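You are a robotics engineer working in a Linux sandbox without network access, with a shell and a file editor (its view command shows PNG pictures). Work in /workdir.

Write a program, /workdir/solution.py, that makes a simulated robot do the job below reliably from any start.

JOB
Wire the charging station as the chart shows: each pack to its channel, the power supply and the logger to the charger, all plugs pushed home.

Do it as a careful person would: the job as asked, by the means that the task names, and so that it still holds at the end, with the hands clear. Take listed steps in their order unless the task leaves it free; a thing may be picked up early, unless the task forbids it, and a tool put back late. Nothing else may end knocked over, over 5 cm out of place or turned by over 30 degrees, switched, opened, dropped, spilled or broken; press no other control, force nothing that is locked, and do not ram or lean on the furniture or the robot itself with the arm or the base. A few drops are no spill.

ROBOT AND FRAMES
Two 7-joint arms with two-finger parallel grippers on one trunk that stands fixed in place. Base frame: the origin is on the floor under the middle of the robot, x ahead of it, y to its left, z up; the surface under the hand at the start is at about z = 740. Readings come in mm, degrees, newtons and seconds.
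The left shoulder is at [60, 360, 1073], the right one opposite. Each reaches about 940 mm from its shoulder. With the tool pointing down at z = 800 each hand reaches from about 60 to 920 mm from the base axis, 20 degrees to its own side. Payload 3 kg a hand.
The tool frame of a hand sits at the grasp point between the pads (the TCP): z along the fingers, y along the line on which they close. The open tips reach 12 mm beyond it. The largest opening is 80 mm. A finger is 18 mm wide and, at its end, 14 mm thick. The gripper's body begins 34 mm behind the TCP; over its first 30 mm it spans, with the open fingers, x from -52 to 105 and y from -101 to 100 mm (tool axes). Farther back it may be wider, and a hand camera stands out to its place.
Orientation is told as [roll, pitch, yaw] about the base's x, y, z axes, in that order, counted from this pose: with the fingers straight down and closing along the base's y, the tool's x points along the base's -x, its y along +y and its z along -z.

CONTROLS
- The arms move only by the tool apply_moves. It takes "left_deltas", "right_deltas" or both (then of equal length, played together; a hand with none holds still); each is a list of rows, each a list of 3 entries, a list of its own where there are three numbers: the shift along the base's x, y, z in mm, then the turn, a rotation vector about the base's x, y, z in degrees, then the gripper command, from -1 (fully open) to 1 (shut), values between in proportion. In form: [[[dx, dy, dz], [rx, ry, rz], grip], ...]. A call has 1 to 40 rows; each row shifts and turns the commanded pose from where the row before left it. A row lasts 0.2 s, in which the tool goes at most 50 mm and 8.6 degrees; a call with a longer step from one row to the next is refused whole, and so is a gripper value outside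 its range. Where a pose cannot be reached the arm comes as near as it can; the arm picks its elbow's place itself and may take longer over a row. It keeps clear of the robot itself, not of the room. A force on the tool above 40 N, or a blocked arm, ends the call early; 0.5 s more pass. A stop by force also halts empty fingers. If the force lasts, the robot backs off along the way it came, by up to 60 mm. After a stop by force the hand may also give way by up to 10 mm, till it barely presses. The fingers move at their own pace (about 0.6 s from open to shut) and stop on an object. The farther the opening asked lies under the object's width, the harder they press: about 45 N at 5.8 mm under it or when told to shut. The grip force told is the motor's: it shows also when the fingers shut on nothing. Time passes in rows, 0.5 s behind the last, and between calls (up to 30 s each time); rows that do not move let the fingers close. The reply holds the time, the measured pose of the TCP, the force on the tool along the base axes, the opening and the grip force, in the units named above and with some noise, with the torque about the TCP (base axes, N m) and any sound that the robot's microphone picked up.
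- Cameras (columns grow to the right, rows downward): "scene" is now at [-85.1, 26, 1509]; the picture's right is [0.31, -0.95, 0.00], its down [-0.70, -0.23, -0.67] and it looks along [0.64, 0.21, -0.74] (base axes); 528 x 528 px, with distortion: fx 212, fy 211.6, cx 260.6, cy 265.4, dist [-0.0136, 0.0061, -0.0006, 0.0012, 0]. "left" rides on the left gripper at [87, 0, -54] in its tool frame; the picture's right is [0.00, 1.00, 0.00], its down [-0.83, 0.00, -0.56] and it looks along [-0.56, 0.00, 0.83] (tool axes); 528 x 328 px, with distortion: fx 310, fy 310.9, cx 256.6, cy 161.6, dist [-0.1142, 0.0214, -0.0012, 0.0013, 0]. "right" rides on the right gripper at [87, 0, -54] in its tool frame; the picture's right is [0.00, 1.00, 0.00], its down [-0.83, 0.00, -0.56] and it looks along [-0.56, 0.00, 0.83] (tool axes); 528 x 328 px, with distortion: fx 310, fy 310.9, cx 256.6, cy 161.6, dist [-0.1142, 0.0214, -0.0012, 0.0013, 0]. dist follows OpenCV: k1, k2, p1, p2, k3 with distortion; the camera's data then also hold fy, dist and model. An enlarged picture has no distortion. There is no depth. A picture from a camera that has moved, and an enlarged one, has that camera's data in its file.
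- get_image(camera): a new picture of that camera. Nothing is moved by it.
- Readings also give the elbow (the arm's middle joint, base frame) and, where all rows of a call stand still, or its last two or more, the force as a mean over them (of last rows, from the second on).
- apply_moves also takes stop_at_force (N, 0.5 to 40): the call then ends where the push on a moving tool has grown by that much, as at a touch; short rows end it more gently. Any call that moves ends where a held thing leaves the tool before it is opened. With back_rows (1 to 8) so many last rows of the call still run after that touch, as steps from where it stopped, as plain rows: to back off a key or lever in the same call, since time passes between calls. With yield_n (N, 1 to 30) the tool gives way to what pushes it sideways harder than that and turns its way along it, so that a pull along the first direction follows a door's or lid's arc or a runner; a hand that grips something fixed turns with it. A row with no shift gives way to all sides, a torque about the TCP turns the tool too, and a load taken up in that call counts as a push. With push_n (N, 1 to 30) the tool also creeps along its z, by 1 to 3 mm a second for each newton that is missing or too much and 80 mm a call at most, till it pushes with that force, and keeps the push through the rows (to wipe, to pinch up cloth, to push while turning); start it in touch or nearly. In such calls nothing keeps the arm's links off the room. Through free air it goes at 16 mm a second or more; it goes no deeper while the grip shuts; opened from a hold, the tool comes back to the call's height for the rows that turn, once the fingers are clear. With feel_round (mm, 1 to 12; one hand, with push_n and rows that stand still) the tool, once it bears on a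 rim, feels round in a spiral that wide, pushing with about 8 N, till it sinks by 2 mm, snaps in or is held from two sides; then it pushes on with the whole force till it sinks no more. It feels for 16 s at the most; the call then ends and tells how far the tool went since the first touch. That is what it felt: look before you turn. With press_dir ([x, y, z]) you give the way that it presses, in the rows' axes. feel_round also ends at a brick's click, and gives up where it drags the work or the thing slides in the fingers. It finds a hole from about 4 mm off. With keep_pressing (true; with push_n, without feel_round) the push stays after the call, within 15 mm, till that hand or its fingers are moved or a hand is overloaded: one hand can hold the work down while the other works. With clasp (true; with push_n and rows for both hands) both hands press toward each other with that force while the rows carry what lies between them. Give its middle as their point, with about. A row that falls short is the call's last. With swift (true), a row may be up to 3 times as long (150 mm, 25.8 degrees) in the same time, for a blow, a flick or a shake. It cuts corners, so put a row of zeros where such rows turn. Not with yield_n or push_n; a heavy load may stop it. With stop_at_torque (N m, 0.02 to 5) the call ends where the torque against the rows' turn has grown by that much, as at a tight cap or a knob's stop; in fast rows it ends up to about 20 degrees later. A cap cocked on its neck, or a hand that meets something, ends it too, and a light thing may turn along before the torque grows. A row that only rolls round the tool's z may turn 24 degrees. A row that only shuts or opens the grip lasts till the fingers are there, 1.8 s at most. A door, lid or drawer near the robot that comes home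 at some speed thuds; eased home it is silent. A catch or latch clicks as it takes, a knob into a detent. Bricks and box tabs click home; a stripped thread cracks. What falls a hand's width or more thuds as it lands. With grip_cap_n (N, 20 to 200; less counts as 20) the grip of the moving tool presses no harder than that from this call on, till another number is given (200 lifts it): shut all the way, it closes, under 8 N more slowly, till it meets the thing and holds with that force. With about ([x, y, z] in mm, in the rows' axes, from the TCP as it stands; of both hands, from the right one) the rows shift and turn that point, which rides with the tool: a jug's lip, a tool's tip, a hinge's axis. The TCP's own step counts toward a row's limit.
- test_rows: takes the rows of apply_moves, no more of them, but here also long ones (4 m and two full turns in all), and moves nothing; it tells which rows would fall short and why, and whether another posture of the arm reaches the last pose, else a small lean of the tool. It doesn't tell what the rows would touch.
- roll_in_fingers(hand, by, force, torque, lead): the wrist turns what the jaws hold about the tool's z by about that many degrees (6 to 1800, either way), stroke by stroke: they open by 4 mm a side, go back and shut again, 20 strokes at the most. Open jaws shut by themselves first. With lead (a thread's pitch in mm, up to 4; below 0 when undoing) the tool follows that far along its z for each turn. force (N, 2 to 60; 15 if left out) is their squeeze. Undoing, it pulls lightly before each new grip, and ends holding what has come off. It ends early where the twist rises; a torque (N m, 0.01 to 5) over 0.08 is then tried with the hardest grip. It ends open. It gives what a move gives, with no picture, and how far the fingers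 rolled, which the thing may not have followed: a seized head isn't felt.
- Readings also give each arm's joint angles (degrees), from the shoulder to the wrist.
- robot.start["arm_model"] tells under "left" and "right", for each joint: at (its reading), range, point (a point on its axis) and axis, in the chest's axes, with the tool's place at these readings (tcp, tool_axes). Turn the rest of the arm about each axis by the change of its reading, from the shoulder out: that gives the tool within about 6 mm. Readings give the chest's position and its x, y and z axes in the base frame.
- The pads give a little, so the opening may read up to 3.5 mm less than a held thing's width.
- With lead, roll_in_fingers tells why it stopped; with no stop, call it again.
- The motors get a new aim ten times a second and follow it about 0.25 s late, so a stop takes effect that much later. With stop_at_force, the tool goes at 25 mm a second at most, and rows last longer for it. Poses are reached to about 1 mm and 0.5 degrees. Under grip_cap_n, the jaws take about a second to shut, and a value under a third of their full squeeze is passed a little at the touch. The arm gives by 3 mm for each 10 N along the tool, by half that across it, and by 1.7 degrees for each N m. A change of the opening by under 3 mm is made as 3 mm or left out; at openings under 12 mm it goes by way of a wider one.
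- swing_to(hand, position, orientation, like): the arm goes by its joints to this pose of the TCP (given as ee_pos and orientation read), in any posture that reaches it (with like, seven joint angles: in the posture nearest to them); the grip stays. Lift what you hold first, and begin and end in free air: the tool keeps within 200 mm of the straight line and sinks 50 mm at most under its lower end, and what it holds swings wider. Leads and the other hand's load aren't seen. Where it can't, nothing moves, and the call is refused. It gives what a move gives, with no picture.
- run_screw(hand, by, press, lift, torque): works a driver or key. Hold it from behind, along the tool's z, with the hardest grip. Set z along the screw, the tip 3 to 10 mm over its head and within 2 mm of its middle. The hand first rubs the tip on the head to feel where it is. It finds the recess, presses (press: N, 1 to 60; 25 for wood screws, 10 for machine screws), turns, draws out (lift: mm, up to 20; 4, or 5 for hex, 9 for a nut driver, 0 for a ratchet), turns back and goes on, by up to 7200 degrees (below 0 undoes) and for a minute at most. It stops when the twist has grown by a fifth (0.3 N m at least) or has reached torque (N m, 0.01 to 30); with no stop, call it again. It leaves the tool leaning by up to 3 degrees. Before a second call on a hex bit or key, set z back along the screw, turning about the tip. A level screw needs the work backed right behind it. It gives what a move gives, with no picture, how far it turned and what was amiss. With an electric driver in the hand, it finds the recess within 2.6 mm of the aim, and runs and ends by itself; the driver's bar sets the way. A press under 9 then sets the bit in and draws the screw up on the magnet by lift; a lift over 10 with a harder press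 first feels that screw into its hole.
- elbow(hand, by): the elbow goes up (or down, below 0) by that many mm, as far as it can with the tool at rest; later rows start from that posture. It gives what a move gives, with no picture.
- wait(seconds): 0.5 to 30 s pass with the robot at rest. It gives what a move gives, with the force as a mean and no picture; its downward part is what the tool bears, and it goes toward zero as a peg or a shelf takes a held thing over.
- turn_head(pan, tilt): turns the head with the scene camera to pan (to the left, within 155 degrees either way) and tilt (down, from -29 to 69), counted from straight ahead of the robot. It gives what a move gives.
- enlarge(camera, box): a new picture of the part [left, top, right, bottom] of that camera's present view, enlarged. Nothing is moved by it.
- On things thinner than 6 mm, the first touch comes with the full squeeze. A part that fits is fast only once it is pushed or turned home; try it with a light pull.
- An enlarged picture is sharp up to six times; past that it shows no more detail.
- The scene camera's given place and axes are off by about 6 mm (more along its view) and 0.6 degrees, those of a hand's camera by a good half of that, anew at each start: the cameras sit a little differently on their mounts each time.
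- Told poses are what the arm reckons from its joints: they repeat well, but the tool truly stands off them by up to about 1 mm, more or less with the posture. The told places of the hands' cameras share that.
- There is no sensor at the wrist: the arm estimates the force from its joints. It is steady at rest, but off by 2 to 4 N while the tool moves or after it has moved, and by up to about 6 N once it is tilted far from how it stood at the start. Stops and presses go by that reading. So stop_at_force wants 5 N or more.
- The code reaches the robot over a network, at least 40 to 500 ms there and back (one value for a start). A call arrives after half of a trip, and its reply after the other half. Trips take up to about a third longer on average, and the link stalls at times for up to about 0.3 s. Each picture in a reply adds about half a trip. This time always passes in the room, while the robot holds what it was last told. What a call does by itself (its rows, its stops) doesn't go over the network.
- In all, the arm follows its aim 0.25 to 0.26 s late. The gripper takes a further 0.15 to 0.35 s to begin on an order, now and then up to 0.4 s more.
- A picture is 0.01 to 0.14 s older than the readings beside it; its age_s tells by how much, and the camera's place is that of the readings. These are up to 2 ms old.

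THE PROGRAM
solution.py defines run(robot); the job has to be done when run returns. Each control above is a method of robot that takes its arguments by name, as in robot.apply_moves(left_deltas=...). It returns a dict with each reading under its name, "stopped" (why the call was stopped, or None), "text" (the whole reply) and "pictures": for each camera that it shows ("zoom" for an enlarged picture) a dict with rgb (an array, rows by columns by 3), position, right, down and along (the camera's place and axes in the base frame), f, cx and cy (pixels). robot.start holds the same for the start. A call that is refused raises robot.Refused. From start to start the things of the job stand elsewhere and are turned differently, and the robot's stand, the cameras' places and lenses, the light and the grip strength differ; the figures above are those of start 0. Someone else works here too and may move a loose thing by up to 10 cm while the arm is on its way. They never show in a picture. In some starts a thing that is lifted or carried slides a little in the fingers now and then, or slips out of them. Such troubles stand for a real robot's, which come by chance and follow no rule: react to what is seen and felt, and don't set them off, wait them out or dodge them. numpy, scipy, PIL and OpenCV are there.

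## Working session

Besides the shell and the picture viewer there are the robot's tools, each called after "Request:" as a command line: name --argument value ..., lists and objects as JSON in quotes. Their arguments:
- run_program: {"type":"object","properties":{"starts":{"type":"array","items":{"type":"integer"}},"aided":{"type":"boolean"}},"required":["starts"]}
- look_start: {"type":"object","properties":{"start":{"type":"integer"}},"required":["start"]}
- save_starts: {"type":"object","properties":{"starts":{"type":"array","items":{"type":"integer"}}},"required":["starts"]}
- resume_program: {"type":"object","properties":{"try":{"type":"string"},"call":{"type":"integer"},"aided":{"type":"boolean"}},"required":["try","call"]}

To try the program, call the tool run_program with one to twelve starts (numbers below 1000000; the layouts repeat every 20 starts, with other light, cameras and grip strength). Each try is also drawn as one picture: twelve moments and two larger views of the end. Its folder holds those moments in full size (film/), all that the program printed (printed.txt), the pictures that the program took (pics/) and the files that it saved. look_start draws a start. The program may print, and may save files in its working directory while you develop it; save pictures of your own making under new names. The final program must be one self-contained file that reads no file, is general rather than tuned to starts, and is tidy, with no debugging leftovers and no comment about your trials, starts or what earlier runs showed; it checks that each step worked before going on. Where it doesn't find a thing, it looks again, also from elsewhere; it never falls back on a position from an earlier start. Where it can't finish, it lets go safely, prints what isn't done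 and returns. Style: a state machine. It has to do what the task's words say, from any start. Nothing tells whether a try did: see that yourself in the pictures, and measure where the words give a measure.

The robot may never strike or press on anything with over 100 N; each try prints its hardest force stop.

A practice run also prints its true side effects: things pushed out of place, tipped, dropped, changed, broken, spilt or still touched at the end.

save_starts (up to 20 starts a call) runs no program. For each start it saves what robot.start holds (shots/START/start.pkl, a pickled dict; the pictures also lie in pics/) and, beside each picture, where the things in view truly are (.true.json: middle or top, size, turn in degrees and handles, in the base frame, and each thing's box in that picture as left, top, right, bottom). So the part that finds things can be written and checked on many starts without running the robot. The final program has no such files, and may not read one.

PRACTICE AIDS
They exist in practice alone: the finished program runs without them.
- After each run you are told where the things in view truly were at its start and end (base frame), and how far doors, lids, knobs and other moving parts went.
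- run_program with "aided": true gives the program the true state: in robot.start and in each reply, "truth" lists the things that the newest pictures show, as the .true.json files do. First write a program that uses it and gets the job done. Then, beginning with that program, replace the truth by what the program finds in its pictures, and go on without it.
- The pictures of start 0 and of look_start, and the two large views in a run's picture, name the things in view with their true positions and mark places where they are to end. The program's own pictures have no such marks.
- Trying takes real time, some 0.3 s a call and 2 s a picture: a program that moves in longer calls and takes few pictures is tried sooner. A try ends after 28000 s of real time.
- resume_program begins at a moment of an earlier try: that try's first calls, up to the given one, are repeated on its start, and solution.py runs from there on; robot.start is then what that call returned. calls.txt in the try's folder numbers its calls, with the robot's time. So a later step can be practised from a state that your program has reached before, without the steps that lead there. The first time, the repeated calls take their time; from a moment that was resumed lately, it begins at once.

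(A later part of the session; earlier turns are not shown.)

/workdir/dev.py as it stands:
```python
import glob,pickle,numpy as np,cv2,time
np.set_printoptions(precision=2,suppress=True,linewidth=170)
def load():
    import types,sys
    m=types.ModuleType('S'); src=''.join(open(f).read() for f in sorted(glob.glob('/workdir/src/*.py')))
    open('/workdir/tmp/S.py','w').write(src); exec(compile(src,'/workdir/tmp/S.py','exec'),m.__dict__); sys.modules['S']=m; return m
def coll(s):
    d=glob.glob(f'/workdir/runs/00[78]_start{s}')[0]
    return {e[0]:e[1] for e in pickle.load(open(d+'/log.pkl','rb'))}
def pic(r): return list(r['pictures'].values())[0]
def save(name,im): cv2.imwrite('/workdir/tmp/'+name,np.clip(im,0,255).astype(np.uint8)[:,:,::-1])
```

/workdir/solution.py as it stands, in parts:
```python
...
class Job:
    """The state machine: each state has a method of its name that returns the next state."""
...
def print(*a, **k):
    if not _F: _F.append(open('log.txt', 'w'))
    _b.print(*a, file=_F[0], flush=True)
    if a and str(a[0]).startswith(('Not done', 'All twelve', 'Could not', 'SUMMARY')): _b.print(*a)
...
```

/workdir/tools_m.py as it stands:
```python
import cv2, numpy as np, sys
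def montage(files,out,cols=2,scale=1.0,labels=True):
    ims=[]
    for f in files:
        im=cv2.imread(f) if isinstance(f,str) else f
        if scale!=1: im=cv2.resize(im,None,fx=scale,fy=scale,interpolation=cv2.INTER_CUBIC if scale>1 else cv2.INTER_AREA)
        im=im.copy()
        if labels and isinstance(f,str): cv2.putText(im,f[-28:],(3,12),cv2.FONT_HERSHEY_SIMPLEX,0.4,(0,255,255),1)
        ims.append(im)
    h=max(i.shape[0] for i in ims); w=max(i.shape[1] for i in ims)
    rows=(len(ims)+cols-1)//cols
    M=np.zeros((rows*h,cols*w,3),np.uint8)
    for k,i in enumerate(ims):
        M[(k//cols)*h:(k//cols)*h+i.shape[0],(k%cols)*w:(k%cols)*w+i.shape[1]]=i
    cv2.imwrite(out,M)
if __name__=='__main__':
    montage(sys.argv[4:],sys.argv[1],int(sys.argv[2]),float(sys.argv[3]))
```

```bash
cd /workdir; python3 show.py 012_40 48 72 84 96 109 119 174 194 252 328; sed -n '/CHOOSE @c119/,/CHOOSE @c126/p' runs/012_start40/log.txt
```

```text
CHOOSE @c119
    rank 0a>10:13.8 4b>3:13.8 3a>7:19.2 3b>9:26.1 2a>2:26.9 1a>5:28.7
    0a:(-134,-78,51) 0b:S6 1a:(-29,195,32) 1b:S1 2a:(-60,351,73) 2b:S4 3a:(-69,-46,46)C 3b:(-16,-259,-5) 4a:S0 4b:(-78,36,-40) 5a:S8 5b:S11
    -> 0a yellow PLUG_IN goal 10 right cost 0.4 [-138.6  -84.2   14.9] yaw 51 tilt 15 open 23  
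APPROACH @c119
   c120 t252.9 r n15 [-139.2  -84.7   76.9] y51 p-15.0 w 22.9 F [-0.7, -0.2, -0.3]   
    near yellow [-136.3  -79.5] 39 shift [-2.8 -1.5] -12 q 0.51
TAKE @c121
   c122 t256.7 r n15 [-140.   -85.3   26.5] y51 p-15.0 w 22.9 F [-2.6, 1.7, 2.0] {'stop_at_force': 8} stopped in row 14 (right hand): the force on the tool changed by as much as was asked; the ["stopped in row 14 (right hand): the force on the tool changed by as much as was asked; the commanded pose now lies on the row's line, as far along as the tool got"]
   c123 t257.8 r n2 [-140.8  -85.9   26.2] y51 p-15.0 w 22.9 F [-1.7, 1.1, 0.3]   
TAKE: something is in the way of the yellow plug
RECOVER @c123
   c124 t261.7 r n16 [-309.9 -595.   290.4] y-0 p0.1 w 22.9 F [-0.4, 1.1, -0.4]   
SURVEY @c124
CHOOSE @c126
```

View /workdir/tmp/m.png

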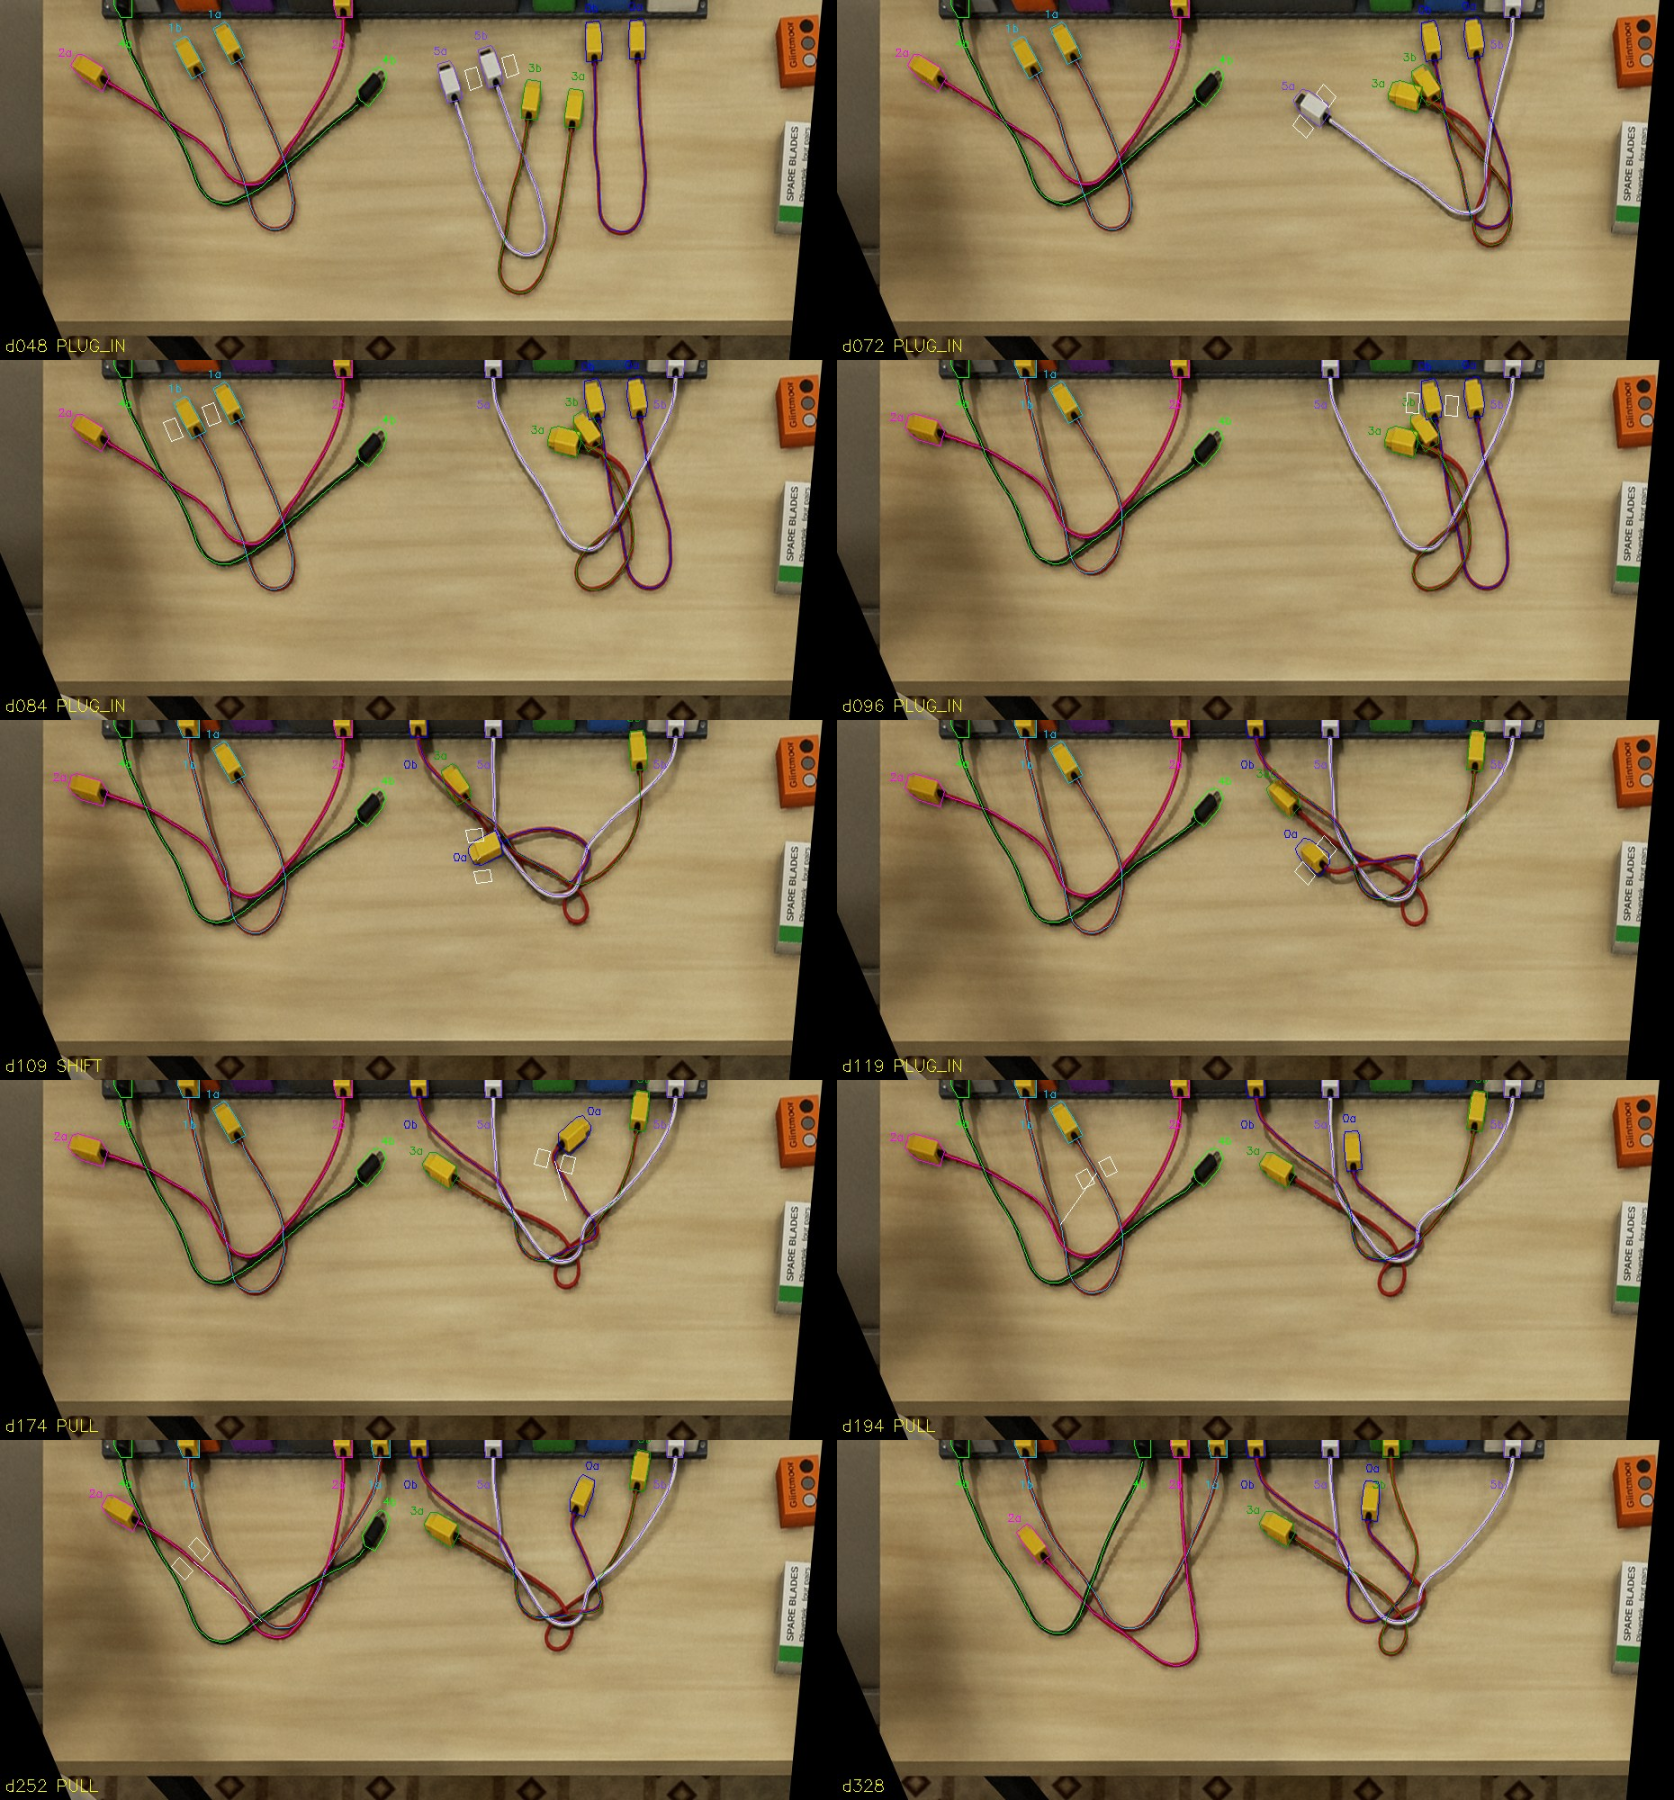

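```bash
cd /workdir; python3 show.py 012_42 16 45 57 69 131 153 173 235; cp tmp/m.png tmp/m2.png;  python3 show.py 012_50 34 62 86 99 145 191 270 299; sed -n '/CHOOSE @c158/,/CHOOSE @c168/p' runs/012_start42/log.txt | cut -c1-230
```

```text
CHOOSE @c158
    rank 0b>5:6.2 5b>11:8.9 2a>2:11.8 2b>4:15.6
    0a:S1 0b:(-16,193,38) 1a:S9 1b:S7 2a:(-13,166,-19) 2b:(-31,123,-18) 3a:S10 3b:S6 4a:S3! 4b:S0! 5a:S8 5b:(-13,-154,6)
    -> 2b yellow PULL goal 4 left cost 12.1 [-152.1  160.9   12.4] yaw -21 tilt 0 open 15 [-197.1  160.9   12.4] 
APPROACH @c158
   c159 t288.7 l n11 [-152.3  159.5   76.4] y-21 p-0.1 w 15.1 F [-0.6, 0.9, 0.1]   
TAKE @c160
   c161 t292.0 l n13 [-151.9  161.4   18.6] y-21 p-0.0 w 15.1 F [0.4, 0.2, 0.7] {'stop_at_force': 8}  
   c162 t294.3 l n13 [-151.5  161.1   15.1] y-21 p-0.1 w 15.1 F [-0.8, -0.1, 2.4] {'stop_at_force': 6} stopped in row 9 (left hand): the force on the tool changed by as much as was asked; the c ["stopped in row 9 (left hand): the 
   c163 t295.4 l n2 [-152.   161.3   15.4] y-21 p-0.1 w 2.4 F [-0.5, -0.1, 2.3]   
PULL @c163
   c164 t297.5 l n15 [-162.1  159.3   23.9] y-16 p-0.6 w 2.4 F [3.9, -1.6, 0.2] {'stop_at_force': 12} stopped in row 8 (left hand): the force on the tool changed by as much as was asked; the c ["stopped in row 8 (left hand): the f
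   c165 t299.3 l n2 [-162.3  159.1   24.4] y-16 p-0.8 w 16.5 F [-0.4, 0.5, -0.7]   
SURVEY @c165
   c166 t302.2 l n11 [-243.6  447.4  286.3] y1 p1.1 w 16.5 F [-0.7, -0.4, -0.7]   
SURVEY: the left hand did not get there
RECOVER @c166
SURVEY @c166
CHOOSE @c168
```

View /workdir/tmp/m2.png

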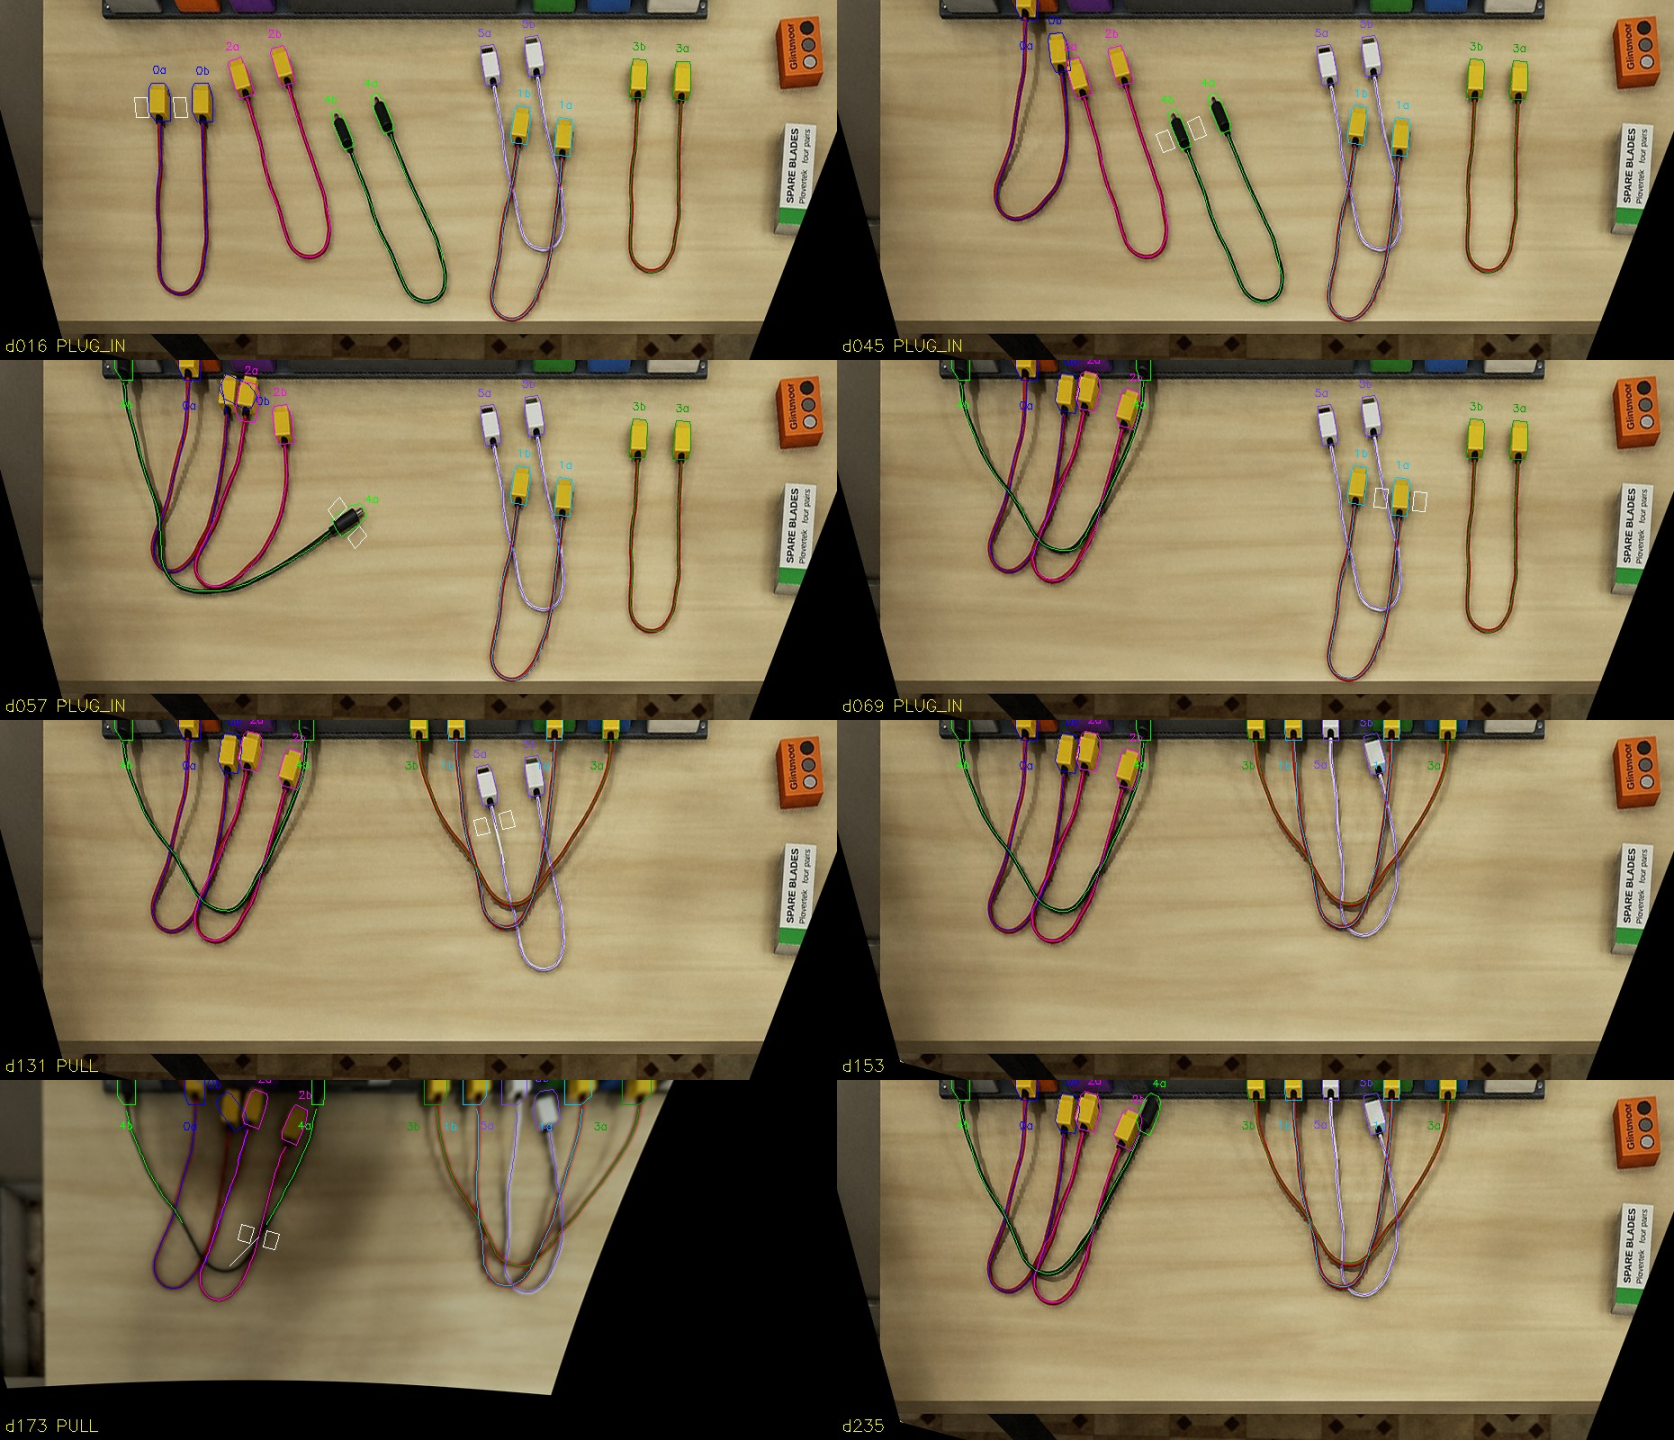

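View /workdir/tmp/m.png

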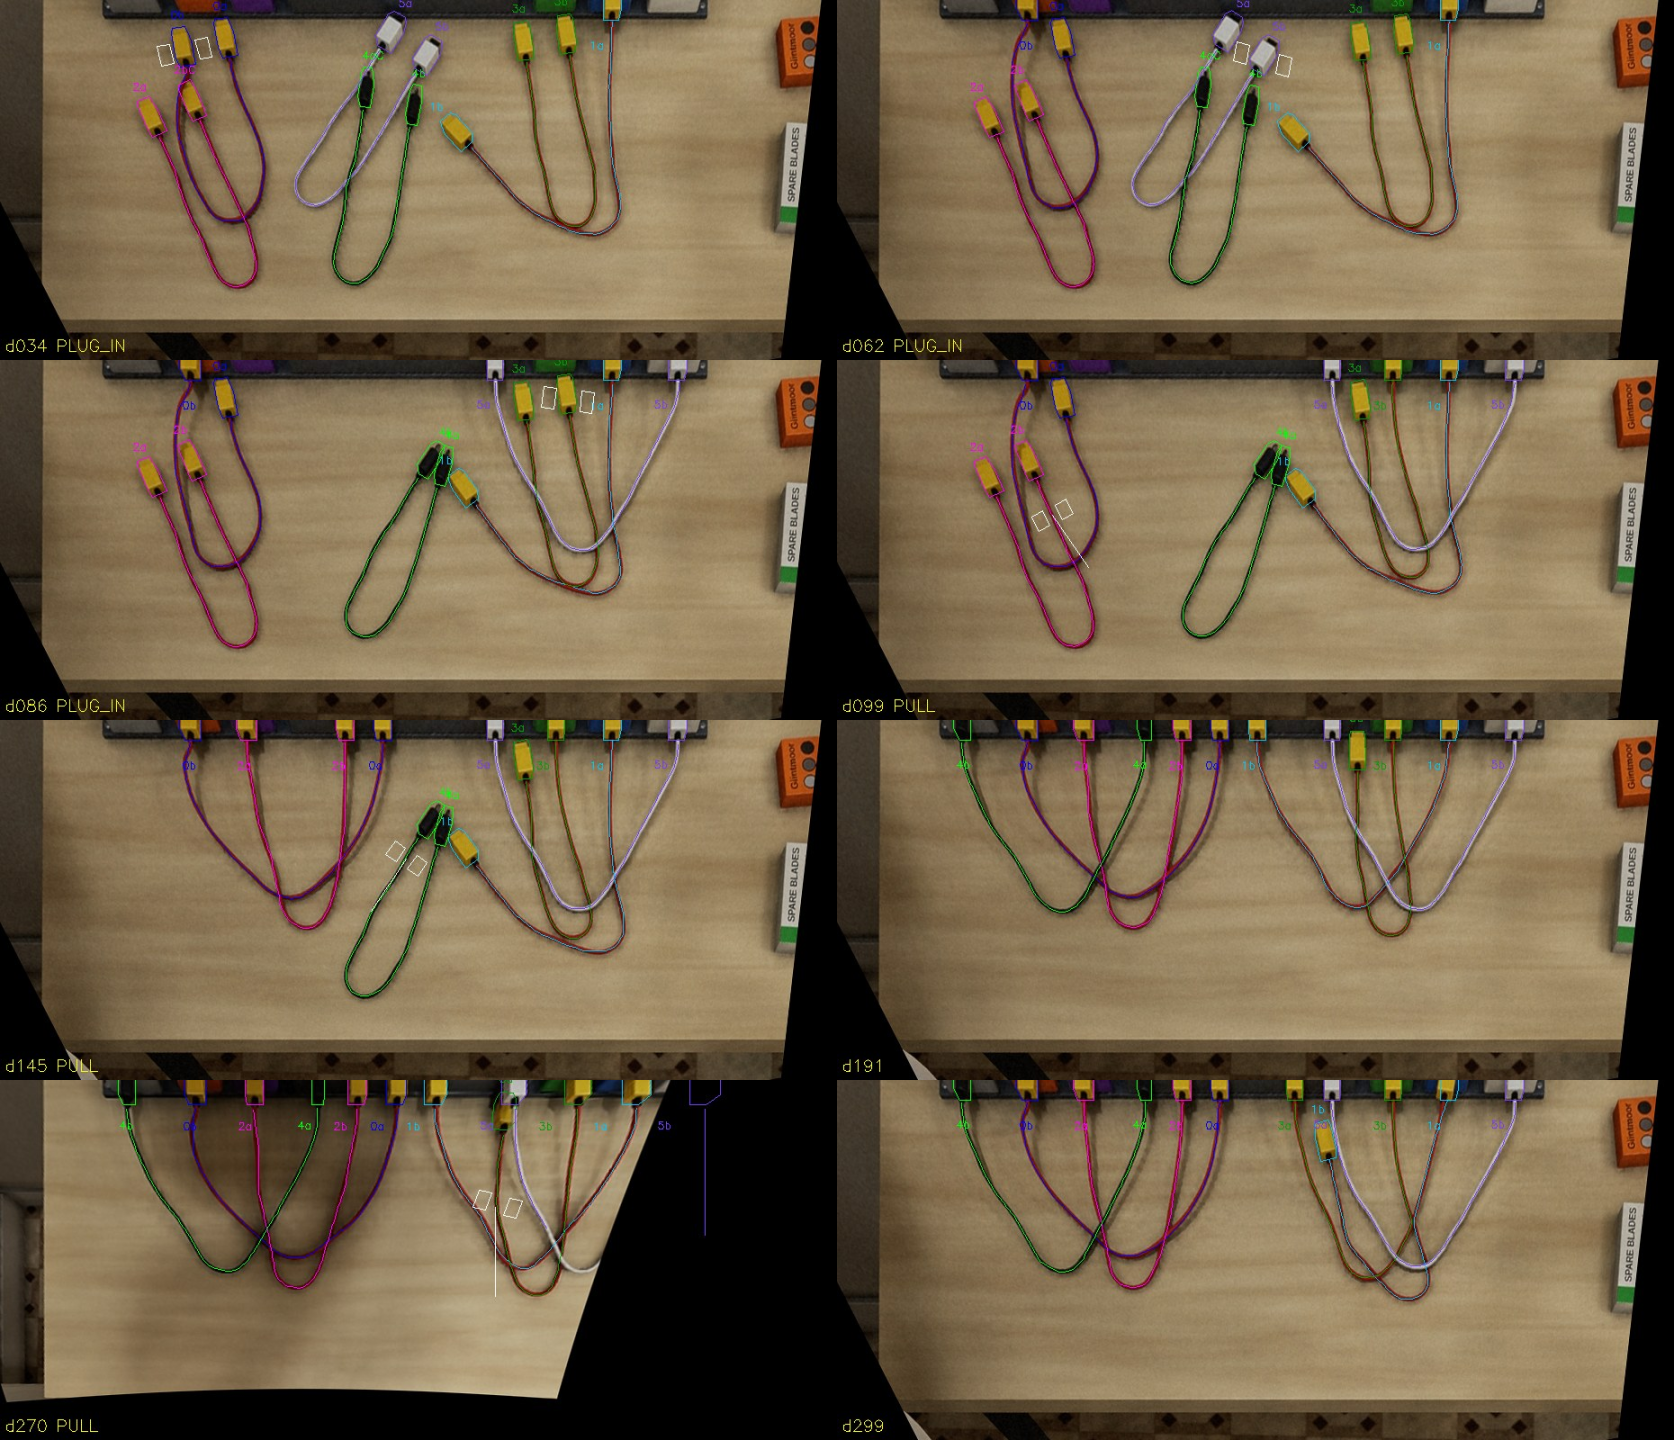

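```bash
cd /workdir; ls runs/012_start40/pics | head -70 | tr '\n' ' '; grep -n "c16[2-9] \|c17[0-4] \|near\|gauge" runs/012_start40/log.txt | sed -n '12,45p' | cut -c1-170
```

```text
000_left.json 000_left.png 000_right.json 000_right.png 000_scene.json 000_scene.png 003_scene.json 003_scene.png 004_zoom.json 004_zoom.png 005_zoom.json 005_zoom.png 006_zoom.json 006_zoom.png 007_zoom.json 007_zoom.png 008_zoom.json 008_zoom.png 012_zoom.json 012_zoom.png 015_zoom.json 015_zoom.png 018_left.json 018_left.png 020_left.json 020_left.png 022_left.json 022_left.png 025_left.json 025_left.png 027_left.json 027_left.png 030_left.json 030_left.png 035_zoom.json 035_zoom.png 042_zoom.json 042_zoom.png 043_zoom.json 043_zoom.png 046_left.json 046_left.png 051_zoom.json 051_zoom.png 058_zoom.json 058_zoom.png 059_zoom.json 059_zoom.png 063_zoom.json 063_zoom.png 066_zoom.json 066_zoom.png 069_right.json 069_right.png 071_right.json 071_right.png 073_right.json 073_right.png 076_right.json 076_right.png 081_zoom.json 081_zoom.png 088_zoom.json 088_zoom.png 089_zoom.json 089_zoom.png 092_left.json 092_left.png 097_zoom.json 097_zoom.png 147:    gauge yellow exp [  5.5   0.  -10.4] 15.0 got [  5.3   0.3 -10. ] 15.1 q 50.3 err [ 0.4  0.6 -0.2] pitch 0.2 90
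163:    near yellow [-129.8  -84.7] 112 shift [-2.5  4.2] -4 q 0.83
179:    near yellow [-136.3  -79.5] 39 shift [-2.8 -1.5] -12 q 0.51
193:    near yellow [-133.5  -80.5] 40 shift [-3.2 -1.5] -7 q 0.56
207:    near yellow [-128.5  -78.6] 34 shift [-1.   0.8] -11 q 0.75
224:    near yellow [-134.2  -78.6] 34 shift [-1.5 -0.2] -9 q 0.50
238:    near yellow [-130.4  -77.1] 31 shift [-0.5  2. ] -7 q 0.71
254:   c163 t353.4 r n15 [-143.5  -84.4   76. ] y38 p-14.8 w 22.9 F [-1.2, 1.4, -0.8]   
255:    near yellow [-139.3  -78.5] 37 shift [-2.   0.5] -1 q 0.47
257:   c165 t357.5 r n15 [-144.9  -83.1   15.1] y38 p-15.2 w 22.9 F [0.5, 1.2, 0.1] {'stop_at_force': 8}  
258:   c166 t359.0 r n2 [-144.9  -83.1   15.2] y38 p-15.2 w 16.3 F [0.4, 1.1, 0.0]   
260:   c167 t362.1 r n12 [ -54.4 -224.5   61.7] y0 p-14.9 w 16.3 F [-3.0, 1.5, -0.4]   
261:    gauge yellow exp [  5.4  -0.  -10.9] 15.0 got [ 1.8  0.1 -7.3] 30.2 q 44.4 err [-0.1  1.   0.2] pitch 15.3 72
263:   c169 t364.6 r n6 [ -85.7 -200.    61.6] y-0 p-30.3 w 16.2 F [-3.1, 1.3, -2.5]   
264:   c170 t367.6 r n11 [ -85.3 -200.1   16.9] y-0 p-30.2 w 16.2 F [-2.8, 1.3, -0.3] {'stop_at_force': 8}  
265:   c171 t369.1 r n2 [ -85.3 -200.1   17. ] y-0 p-30.2 w 28.2 F [-2.8, 1.3, -0.5]   
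267:   c172 t372.9 r n15 [-310.6 -594.6  290.1] y0 p-0.0 w 28.2 F [0.6, 1.7, 0.6]   
319:    near yellow [-62.6 193.1] 6 shift [-0.2  0.2] -1 q 0.79
325:    gauge yellow exp [  8.2   0.  -11.9] 15.0 got [ 12.1   0.3 -13.7] 13.0 q 54.5 err [ 4.5  0.2 -1.4] pitch -1.9 89
357:    near yellow [ -54.  -193.7] -27 shift [0. 0.] 1 q 0.79
363:    gauge yellow exp [  5.4   0.  -10.6] 15.0 got [  1.5  -0.3 -11.8] 32.4 q 42.8 err [-0.9  0.2 -3.6] pitch 17.5 83
432:    near black [-81.5 136.2] -47 shift [-0.8  2. ] 7 q 0.84
438:    gauge black exp [  5.2   0.  -11.5] 15.0 got [  7.8  -0.2 -11.2] 20.0 q 19.7 err [ 0.4  0.  -0.7] pitch 19.9 69
468:    near yellow [ -46.1 -189.9] -24 shift [-1.   0.8] -1 q 0.86
484:    near yellow [ -52.2 -166. ] -4 shift [-0.2  0.8] 0 q 0.76
490:    gauge yellow exp [  5.2   0.  -11.4] 15.0 got [  2.1  -0.1 -11.9] 33.4 q 43.1 err [-0.7  0.8 -3.5] pitch 18.3 84
503:    near yellow [ -29.3 -244.1] -10 shift [-1.2  0. ] 0 q 0.85
509:    gauge yellow exp [  5.3   0.  -11.1] 15.0 got [  3.4  -0.2 -10.3] 14.5 q 49.0 err [-0.5  0.2 -0.1] pitch -0.7 90
```

```bash
cd /workdir; d=runs/012_start40; python3 tools_m.py tmp/m.png 4 1.3 $d/d121_near.jpg $d/d135_near.jpg $d/d164_near.jpg $d/d228_near.jpg; python3 tools_m.py tmp/m2.png 4 0.7 $d/d168_gauge.jpg $d/d232_gauge.jpg $d/d310_gauge.jpg $d/d322_gauge.jpg; python3 -c "
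import cv2,numpy as np
a=cv2.imread('tmp/m.png');b=cv2.imread('tmp/m2.png');c=cv2.resize(cv2.imread('$d/pics/022_left.png')[60:260],None,fx=2.9,fy=2.9,interpolation=cv2.INTER_CUBIC)
w=max(i.shape[1] for i in (a,b,c))
cv2.imwrite('tmp/m.png',np.vstack([np.pad(i,((0,0),(0,w-i.shape[1]),(0,0))) for i in (a,b,c)]))"; sed -n '/CHOOSE @c226/,/CHOOSE @c238/p;/CHOOSE @c304/,/CHOOSE @c316/p' $d/log.txt | grep "^   c" | cut -c1-110
```

```text
   c227 t512.1 r n14 [ -60.7 -190.6   76.2] y-20 p-15.2 w 31.2 F [-2.0, 1.3, 0.6]   
   c229 t516.4 r n15 [ -60.9 -189.4   14.8] y-20 p-15.1 w 31.2 F [-1.4, 0.4, -0.8] {'stop_at_force': 8}  
   c230 t518.2 r n2 [ -60.8 -189.3   15. ] y-20 p-14.7 w 16.2 F [-0.5, 0.4, -1.2]   
   c231 t521.1 r n7 [ -55.  -223.9   61.3] y-0 p-14.9 w 16.2 F [-1.1, 0.8, -0.1]   
   c233 t523.8 r n6 [ -87.7 -199.7   62.5] y-0 p-32.6 w 16.2 F [0.2, -0.5, -1.3]   
   c234 t526.8 r n11 [ -87.7 -199.8   16.9] y-0 p-32.4 w 16.2 F [-2.0, 0.2, 0.2] {'stop_at_force': 8}  
   c235 t528.3 r n2 [ -87.8 -199.8   17. ] y0 p-32.3 w 28.2 F [-2.0, 0.2, -0.3]   
   c236 t532.0 r n14 [-310.4 -595.8  288.9] y-0 p-0.2 w 28.2 F [-2.1, 2.2, -1.0]   
   c305 t701.8 l n17 [ -59.5 -167.4   76.1] y-4 p-15.0 w 28.1 F [0.3, 0.6, 2.0]   
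   c307 t705.8 l n15 [ -60.2 -165.3   15.6] y-4 p-15.1 w 28.1 F [-0.8, 0.1, 3.5] {'stop_at_force': 8}  
   c308 t707.3 l n2 [ -60.2 -165.2   15.5] y-4 p-15.0 w 16.2 F [-0.5, -0.4, 3.3]   
   c309 t709.1 l n5 [ -54.8 -164.5   61.1] y0 p-15.1 w 16.2 F [-0.3, 0.0, 1.6]   
   c311 t711.8 l n6 [ -88.8 -160.7   62.1] y-0 p-33.4 w 16.2 F [-0.3, 0.7, 1.5]   
   c312 t714.7 l n11 [ -87.3 -159.7   15.8] y0 p-33.3 w 16.2 F [0.3, 0.6, 2.4] {'stop_at_force': 8}  
   c313 t716.2 l n2 [ -87.4 -159.6   15.9] y0 p-33.2 w 28.2 F [0.1, 0.7, 2.3]   
   c314 t720.3 l n17 [-290.3  395.4  291.4] y-0 p-0.2 w 28.2 F [1.5, 0.1, 1.9]   
```

View /workdir/tmp/m.png

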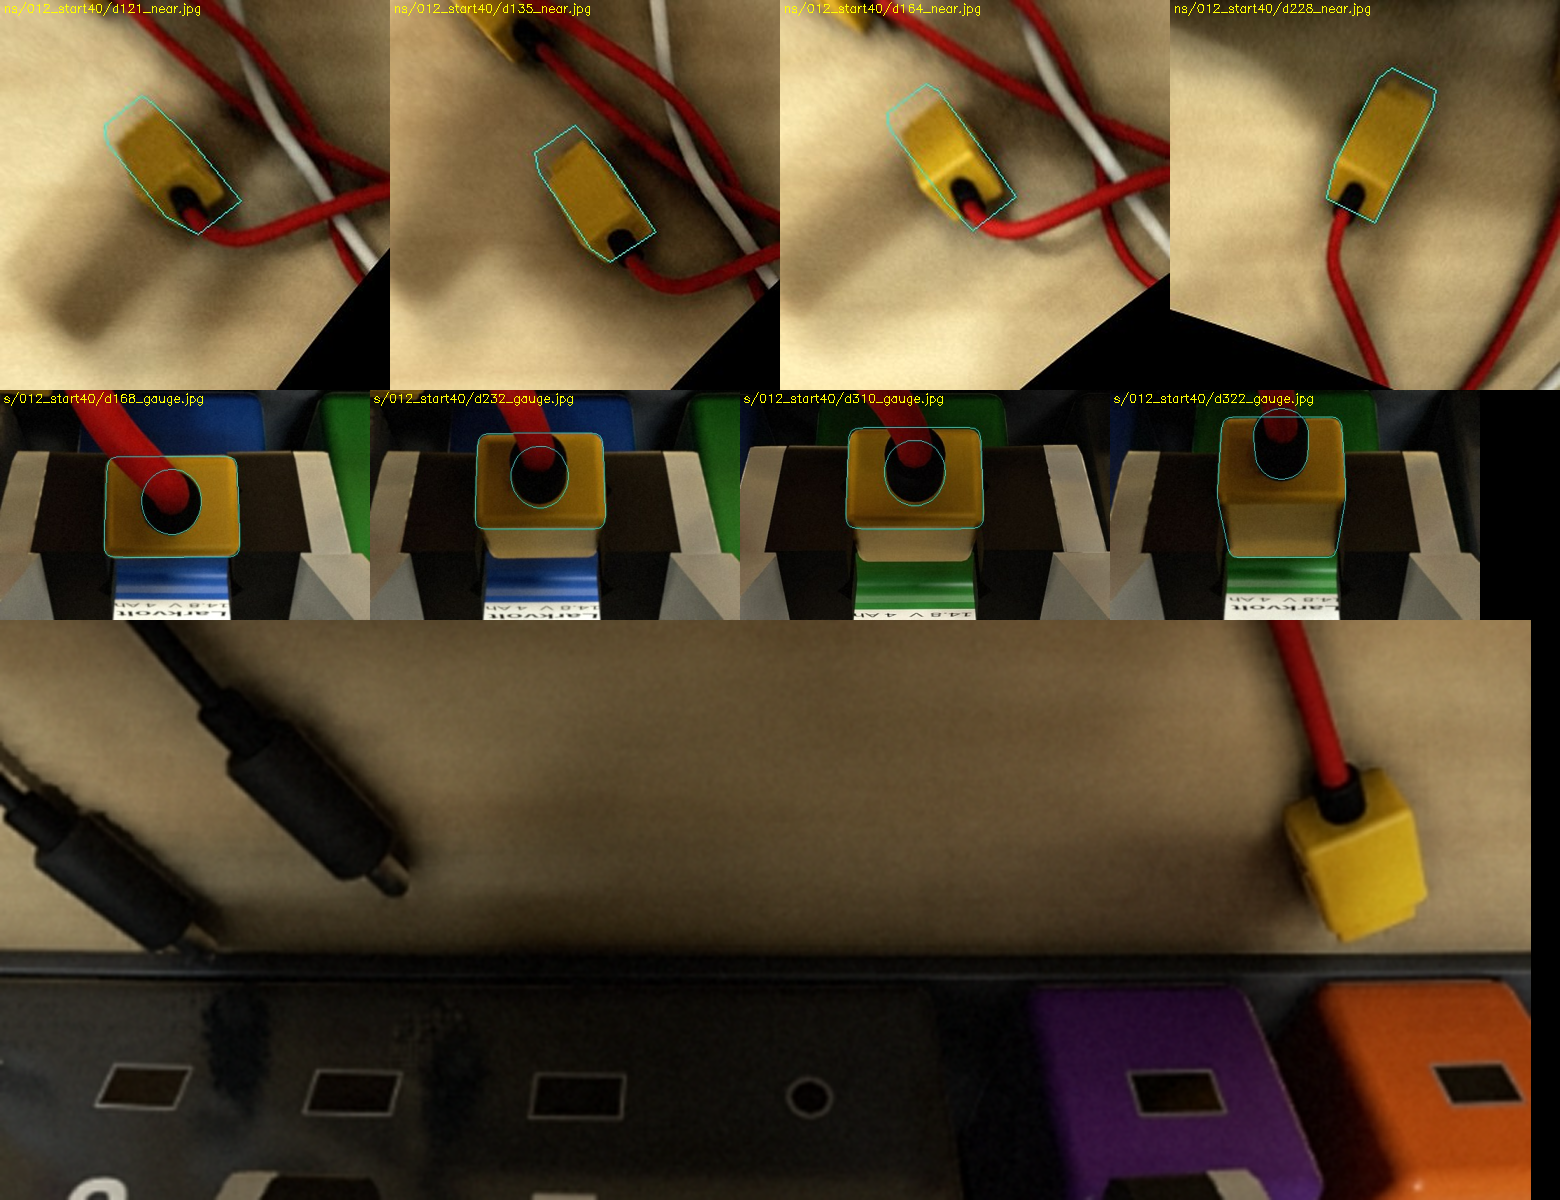

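```bash
cd /workdir; cat > replay.py <<'E'
"""Replay a logged run through the solution that made it (kept in the run folder), up to a call; gives the Job."""
import pickle,types,os,glob,numpy as np
class Stop(BaseException): pass
class Fake:
    replay=True
    class Refused(Exception): pass
    def __init__(s,d,upto): s.start,s.log=pickle.load(open(d+'/log.pkl','rb')); s.n=0; s.upto=upto
    def __getattr__(s,name):
        def call(**kw):
            if s.n>=min(s.upto,len(s.log)): raise Stop
            nm,k,r=s.log[s.n]; s.n+=1
            assert nm==name,(s.n,nm,name)
            if isinstance(r,str): raise s.Refused(r)
            return r
        return call
E
ls runs/012_start50 | grep -v jpg; cp solution.py old/sol_012.py
cat > t9.py <<'E'
from dev import *
import re
S=load()
d='runs/012_start50'; start,log=pickle.load(open(d+'/log.pkl','rb'))
txt=open(d+'/log.txt').read(); print([l for l in txt.split('\n') if 'fit_station' in l])
for n in range(188,200): print(n+1,log[n][0],{k:v for k,v in log[n][1].items() if 'deltas' not in k})
E
python3 t9.py
```

```text
calls.txt
film
film.png
log.txt
pics
printed.txt
solution.pyTraceback (most recent call last):
  File "/workdir/t9.py", line 4, in <module>
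    d='runs/012_start50'; start,log=pickle.load(open(d+'/log.pkl','rb'))
                                                ~~~~^^^^^^^^^^^^^^^^^^^
FileNotFoundError: [Errno 2] No such file or directory: 'runs/012_start50/log.pkl'
```

```bash
cd /workdir; ls -la runs/*/log.pkl | awk '{print $5,$9}' | tail -14; ls runs/012_start50/pics | tr '\n' ' ' | sed 's/[0-9]*_[a-z]*.json //g' | cut -c1-1500; echo; cat runs/012_start50/pics/035_zoom.json | head -c 900; echo; head -30 runs/012_start50/calls.txt | cut -c1-150; grep fit_station runs/012_start50/log.txt
```

```text
4202992 runs/007_start26/log.pkl
4202985 runs/007_start27/log.pkl
4202977 runs/007_start28/log.pkl
4202978 runs/007_start29/log.pkl
4202982 runs/008_start30/log.pkl
4202989 runs/008_start31/log.pkl
4202968 runs/008_start32/log.pkl
4202984 runs/008_start33/log.pkl
4202972 runs/008_start34/log.pkl
4202972 runs/008_start35/log.pkl
4202976 runs/008_start36/log.pkl
4202991 runs/008_start37/log.pkl
4202976 runs/008_start38/log.pkl
4202979 runs/008_start39/log.pkl
000_left.png 000_right.png 000_scene.png 004_scene.png 005_zoom.png 006_zoom.png 007_zoom.png 008_zoom.png 009_zoom.png 013_zoom.png 017_zoom.png 019_right.png 022_right.png 024_right.png 027_right.png 029_right.png 035_zoom.png 042_zoom.png 043_zoom.png 047_zoom.png 051_zoom.png 053_left.png 055_left.png 058_left.png 060_left.png 063_left.png 066_left.png 071_zoom.png 078_zoom.png 079_zoom.png 082_right.png 087_zoom.png 094_zoom.png 095_zoom.png 098_left.png 103_zoom.png 109_zoom.png 110_zoom.png 113_right.png 119_zoom.png 125_zoom.png 126_zoom.png 128_left.png 137_zoom.png 138_zoom.png 140_left.png 145_zoom.png 151_zoom.png 152_zoom.png 154_left.png 159_zoom.png 164_zoom.png 165_zoom.png 168_left.png 172_zoom.png 178_zoom.png 179_zoom.png 181_left.png 189_zoom.png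 190_zoom.png 193_left.png 197_zoom.png 203_zoom.png 204_zoom.png 206_left.png 211_zoom.png 216_zoom.png 217_zoom.png 220_left.png 224_zoom.png 230_zoom.png 231_zoom.png 232_zoom.png 233_zoom.png 235_left.png 238_right.png 245_zoom.png 246_zoom.png 247_zoom.png 248_zoom.png 250_left.png 254_right.png 260_zoom.png 261_zoom.png 262_zoom.png 263_zoom.png 265_left.png 269_right.png 275_zoom.png 276_zoom.png 279_left.png 285_zoom.png 286_zoom.png 288_left.png 295_zoom.png 296_zoom.png 297_zoom.png 298_zoom.png 300_left.png 303_left.png 310_zoom.png 311_zoom.png 312_zoom.png 313_zoom.png 315_left.png 318_left.png 326_zoom.png 327_zoom.png 334_zoom.png 335_zoom.png 337_left.png 341_zoom.png 346_zoom.png 347_zoom.png 348_z

{"position": [547.8, -100.9, 831.4], "right": [0.0022, 1.0, 0.0055], "down": [0.6483, -0.0057, 0.7614], "along": [0.7614, 0.002, -0.6483], "f": 956.4, "cx": 253.5, "cy": -205.7, "age_s": 0.048}
1 2.3 s apply_moves
2 5.9 s apply_moves
3 6.4 s get_image
4 7.5 s enlarge
5 8.3 s enlarge
6 9.3 s enlarge
7 10.0 s enlarge
8 10.7 s enlarge
9 16.2 s apply_moves
10 17.6 s apply_moves
11 18.0 s enlarge
12 20.1 s apply_moves
13 21.4 s apply_moves
14 21.9 s enlarge
15 24.1 s apply_moves
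16 24.6 s get_image
17 26.5 s apply_moves
18 27.0 s get_image
19 29.2 s apply_moves
20 29.8 s get_image
21 31.9 s apply_moves
22 32.4 s get_image
23 36.1 s apply_moves
24 36.5 s get_image
25 40.8 s apply_moves
26 42.6 s apply_moves
27 45.9 s apply_moves
28 46.3 s enlarge
29 48.8 s apply_moves
30 53.6 s apply_moves
    fit_station from [702. 119. 740.] to [681.1 122.3 740.6] -0.28 mount [-0.   1.7  2. ] [-6.7 -1.2  1.1] pads 0 sightings [0, 1, 2, 3, 4, 5, 6, 4, 5, 6, 7, 8, 9, 10, 11]
    fit_station from [692.4 121.5 740. ] to [700.1 124.6 740.3] -0.09 mount [ 0.1 -0.5 -0.1] [-4.6  3.4 -0.2] pads 4 sightings [6, 7, 8, 9, 10, 11, 9, 10, 11, 5, 6, 7, 8, 9, 2, 3, 4, 5, 6, 7]
    fit_station from [704.4 122.3 740. ] to [700.4 125.2 740. ] 0.04 mount [ 1.5 -2.6 -3. ] [-5.5  0.9 -1.5] pads 4 sightings [0, 1, 2, 3, 4, 0, 1, 2, 2, 3, 4, 5, 6, 4, 5, 6, 7, 8, 9, 8, 9, 11]
```

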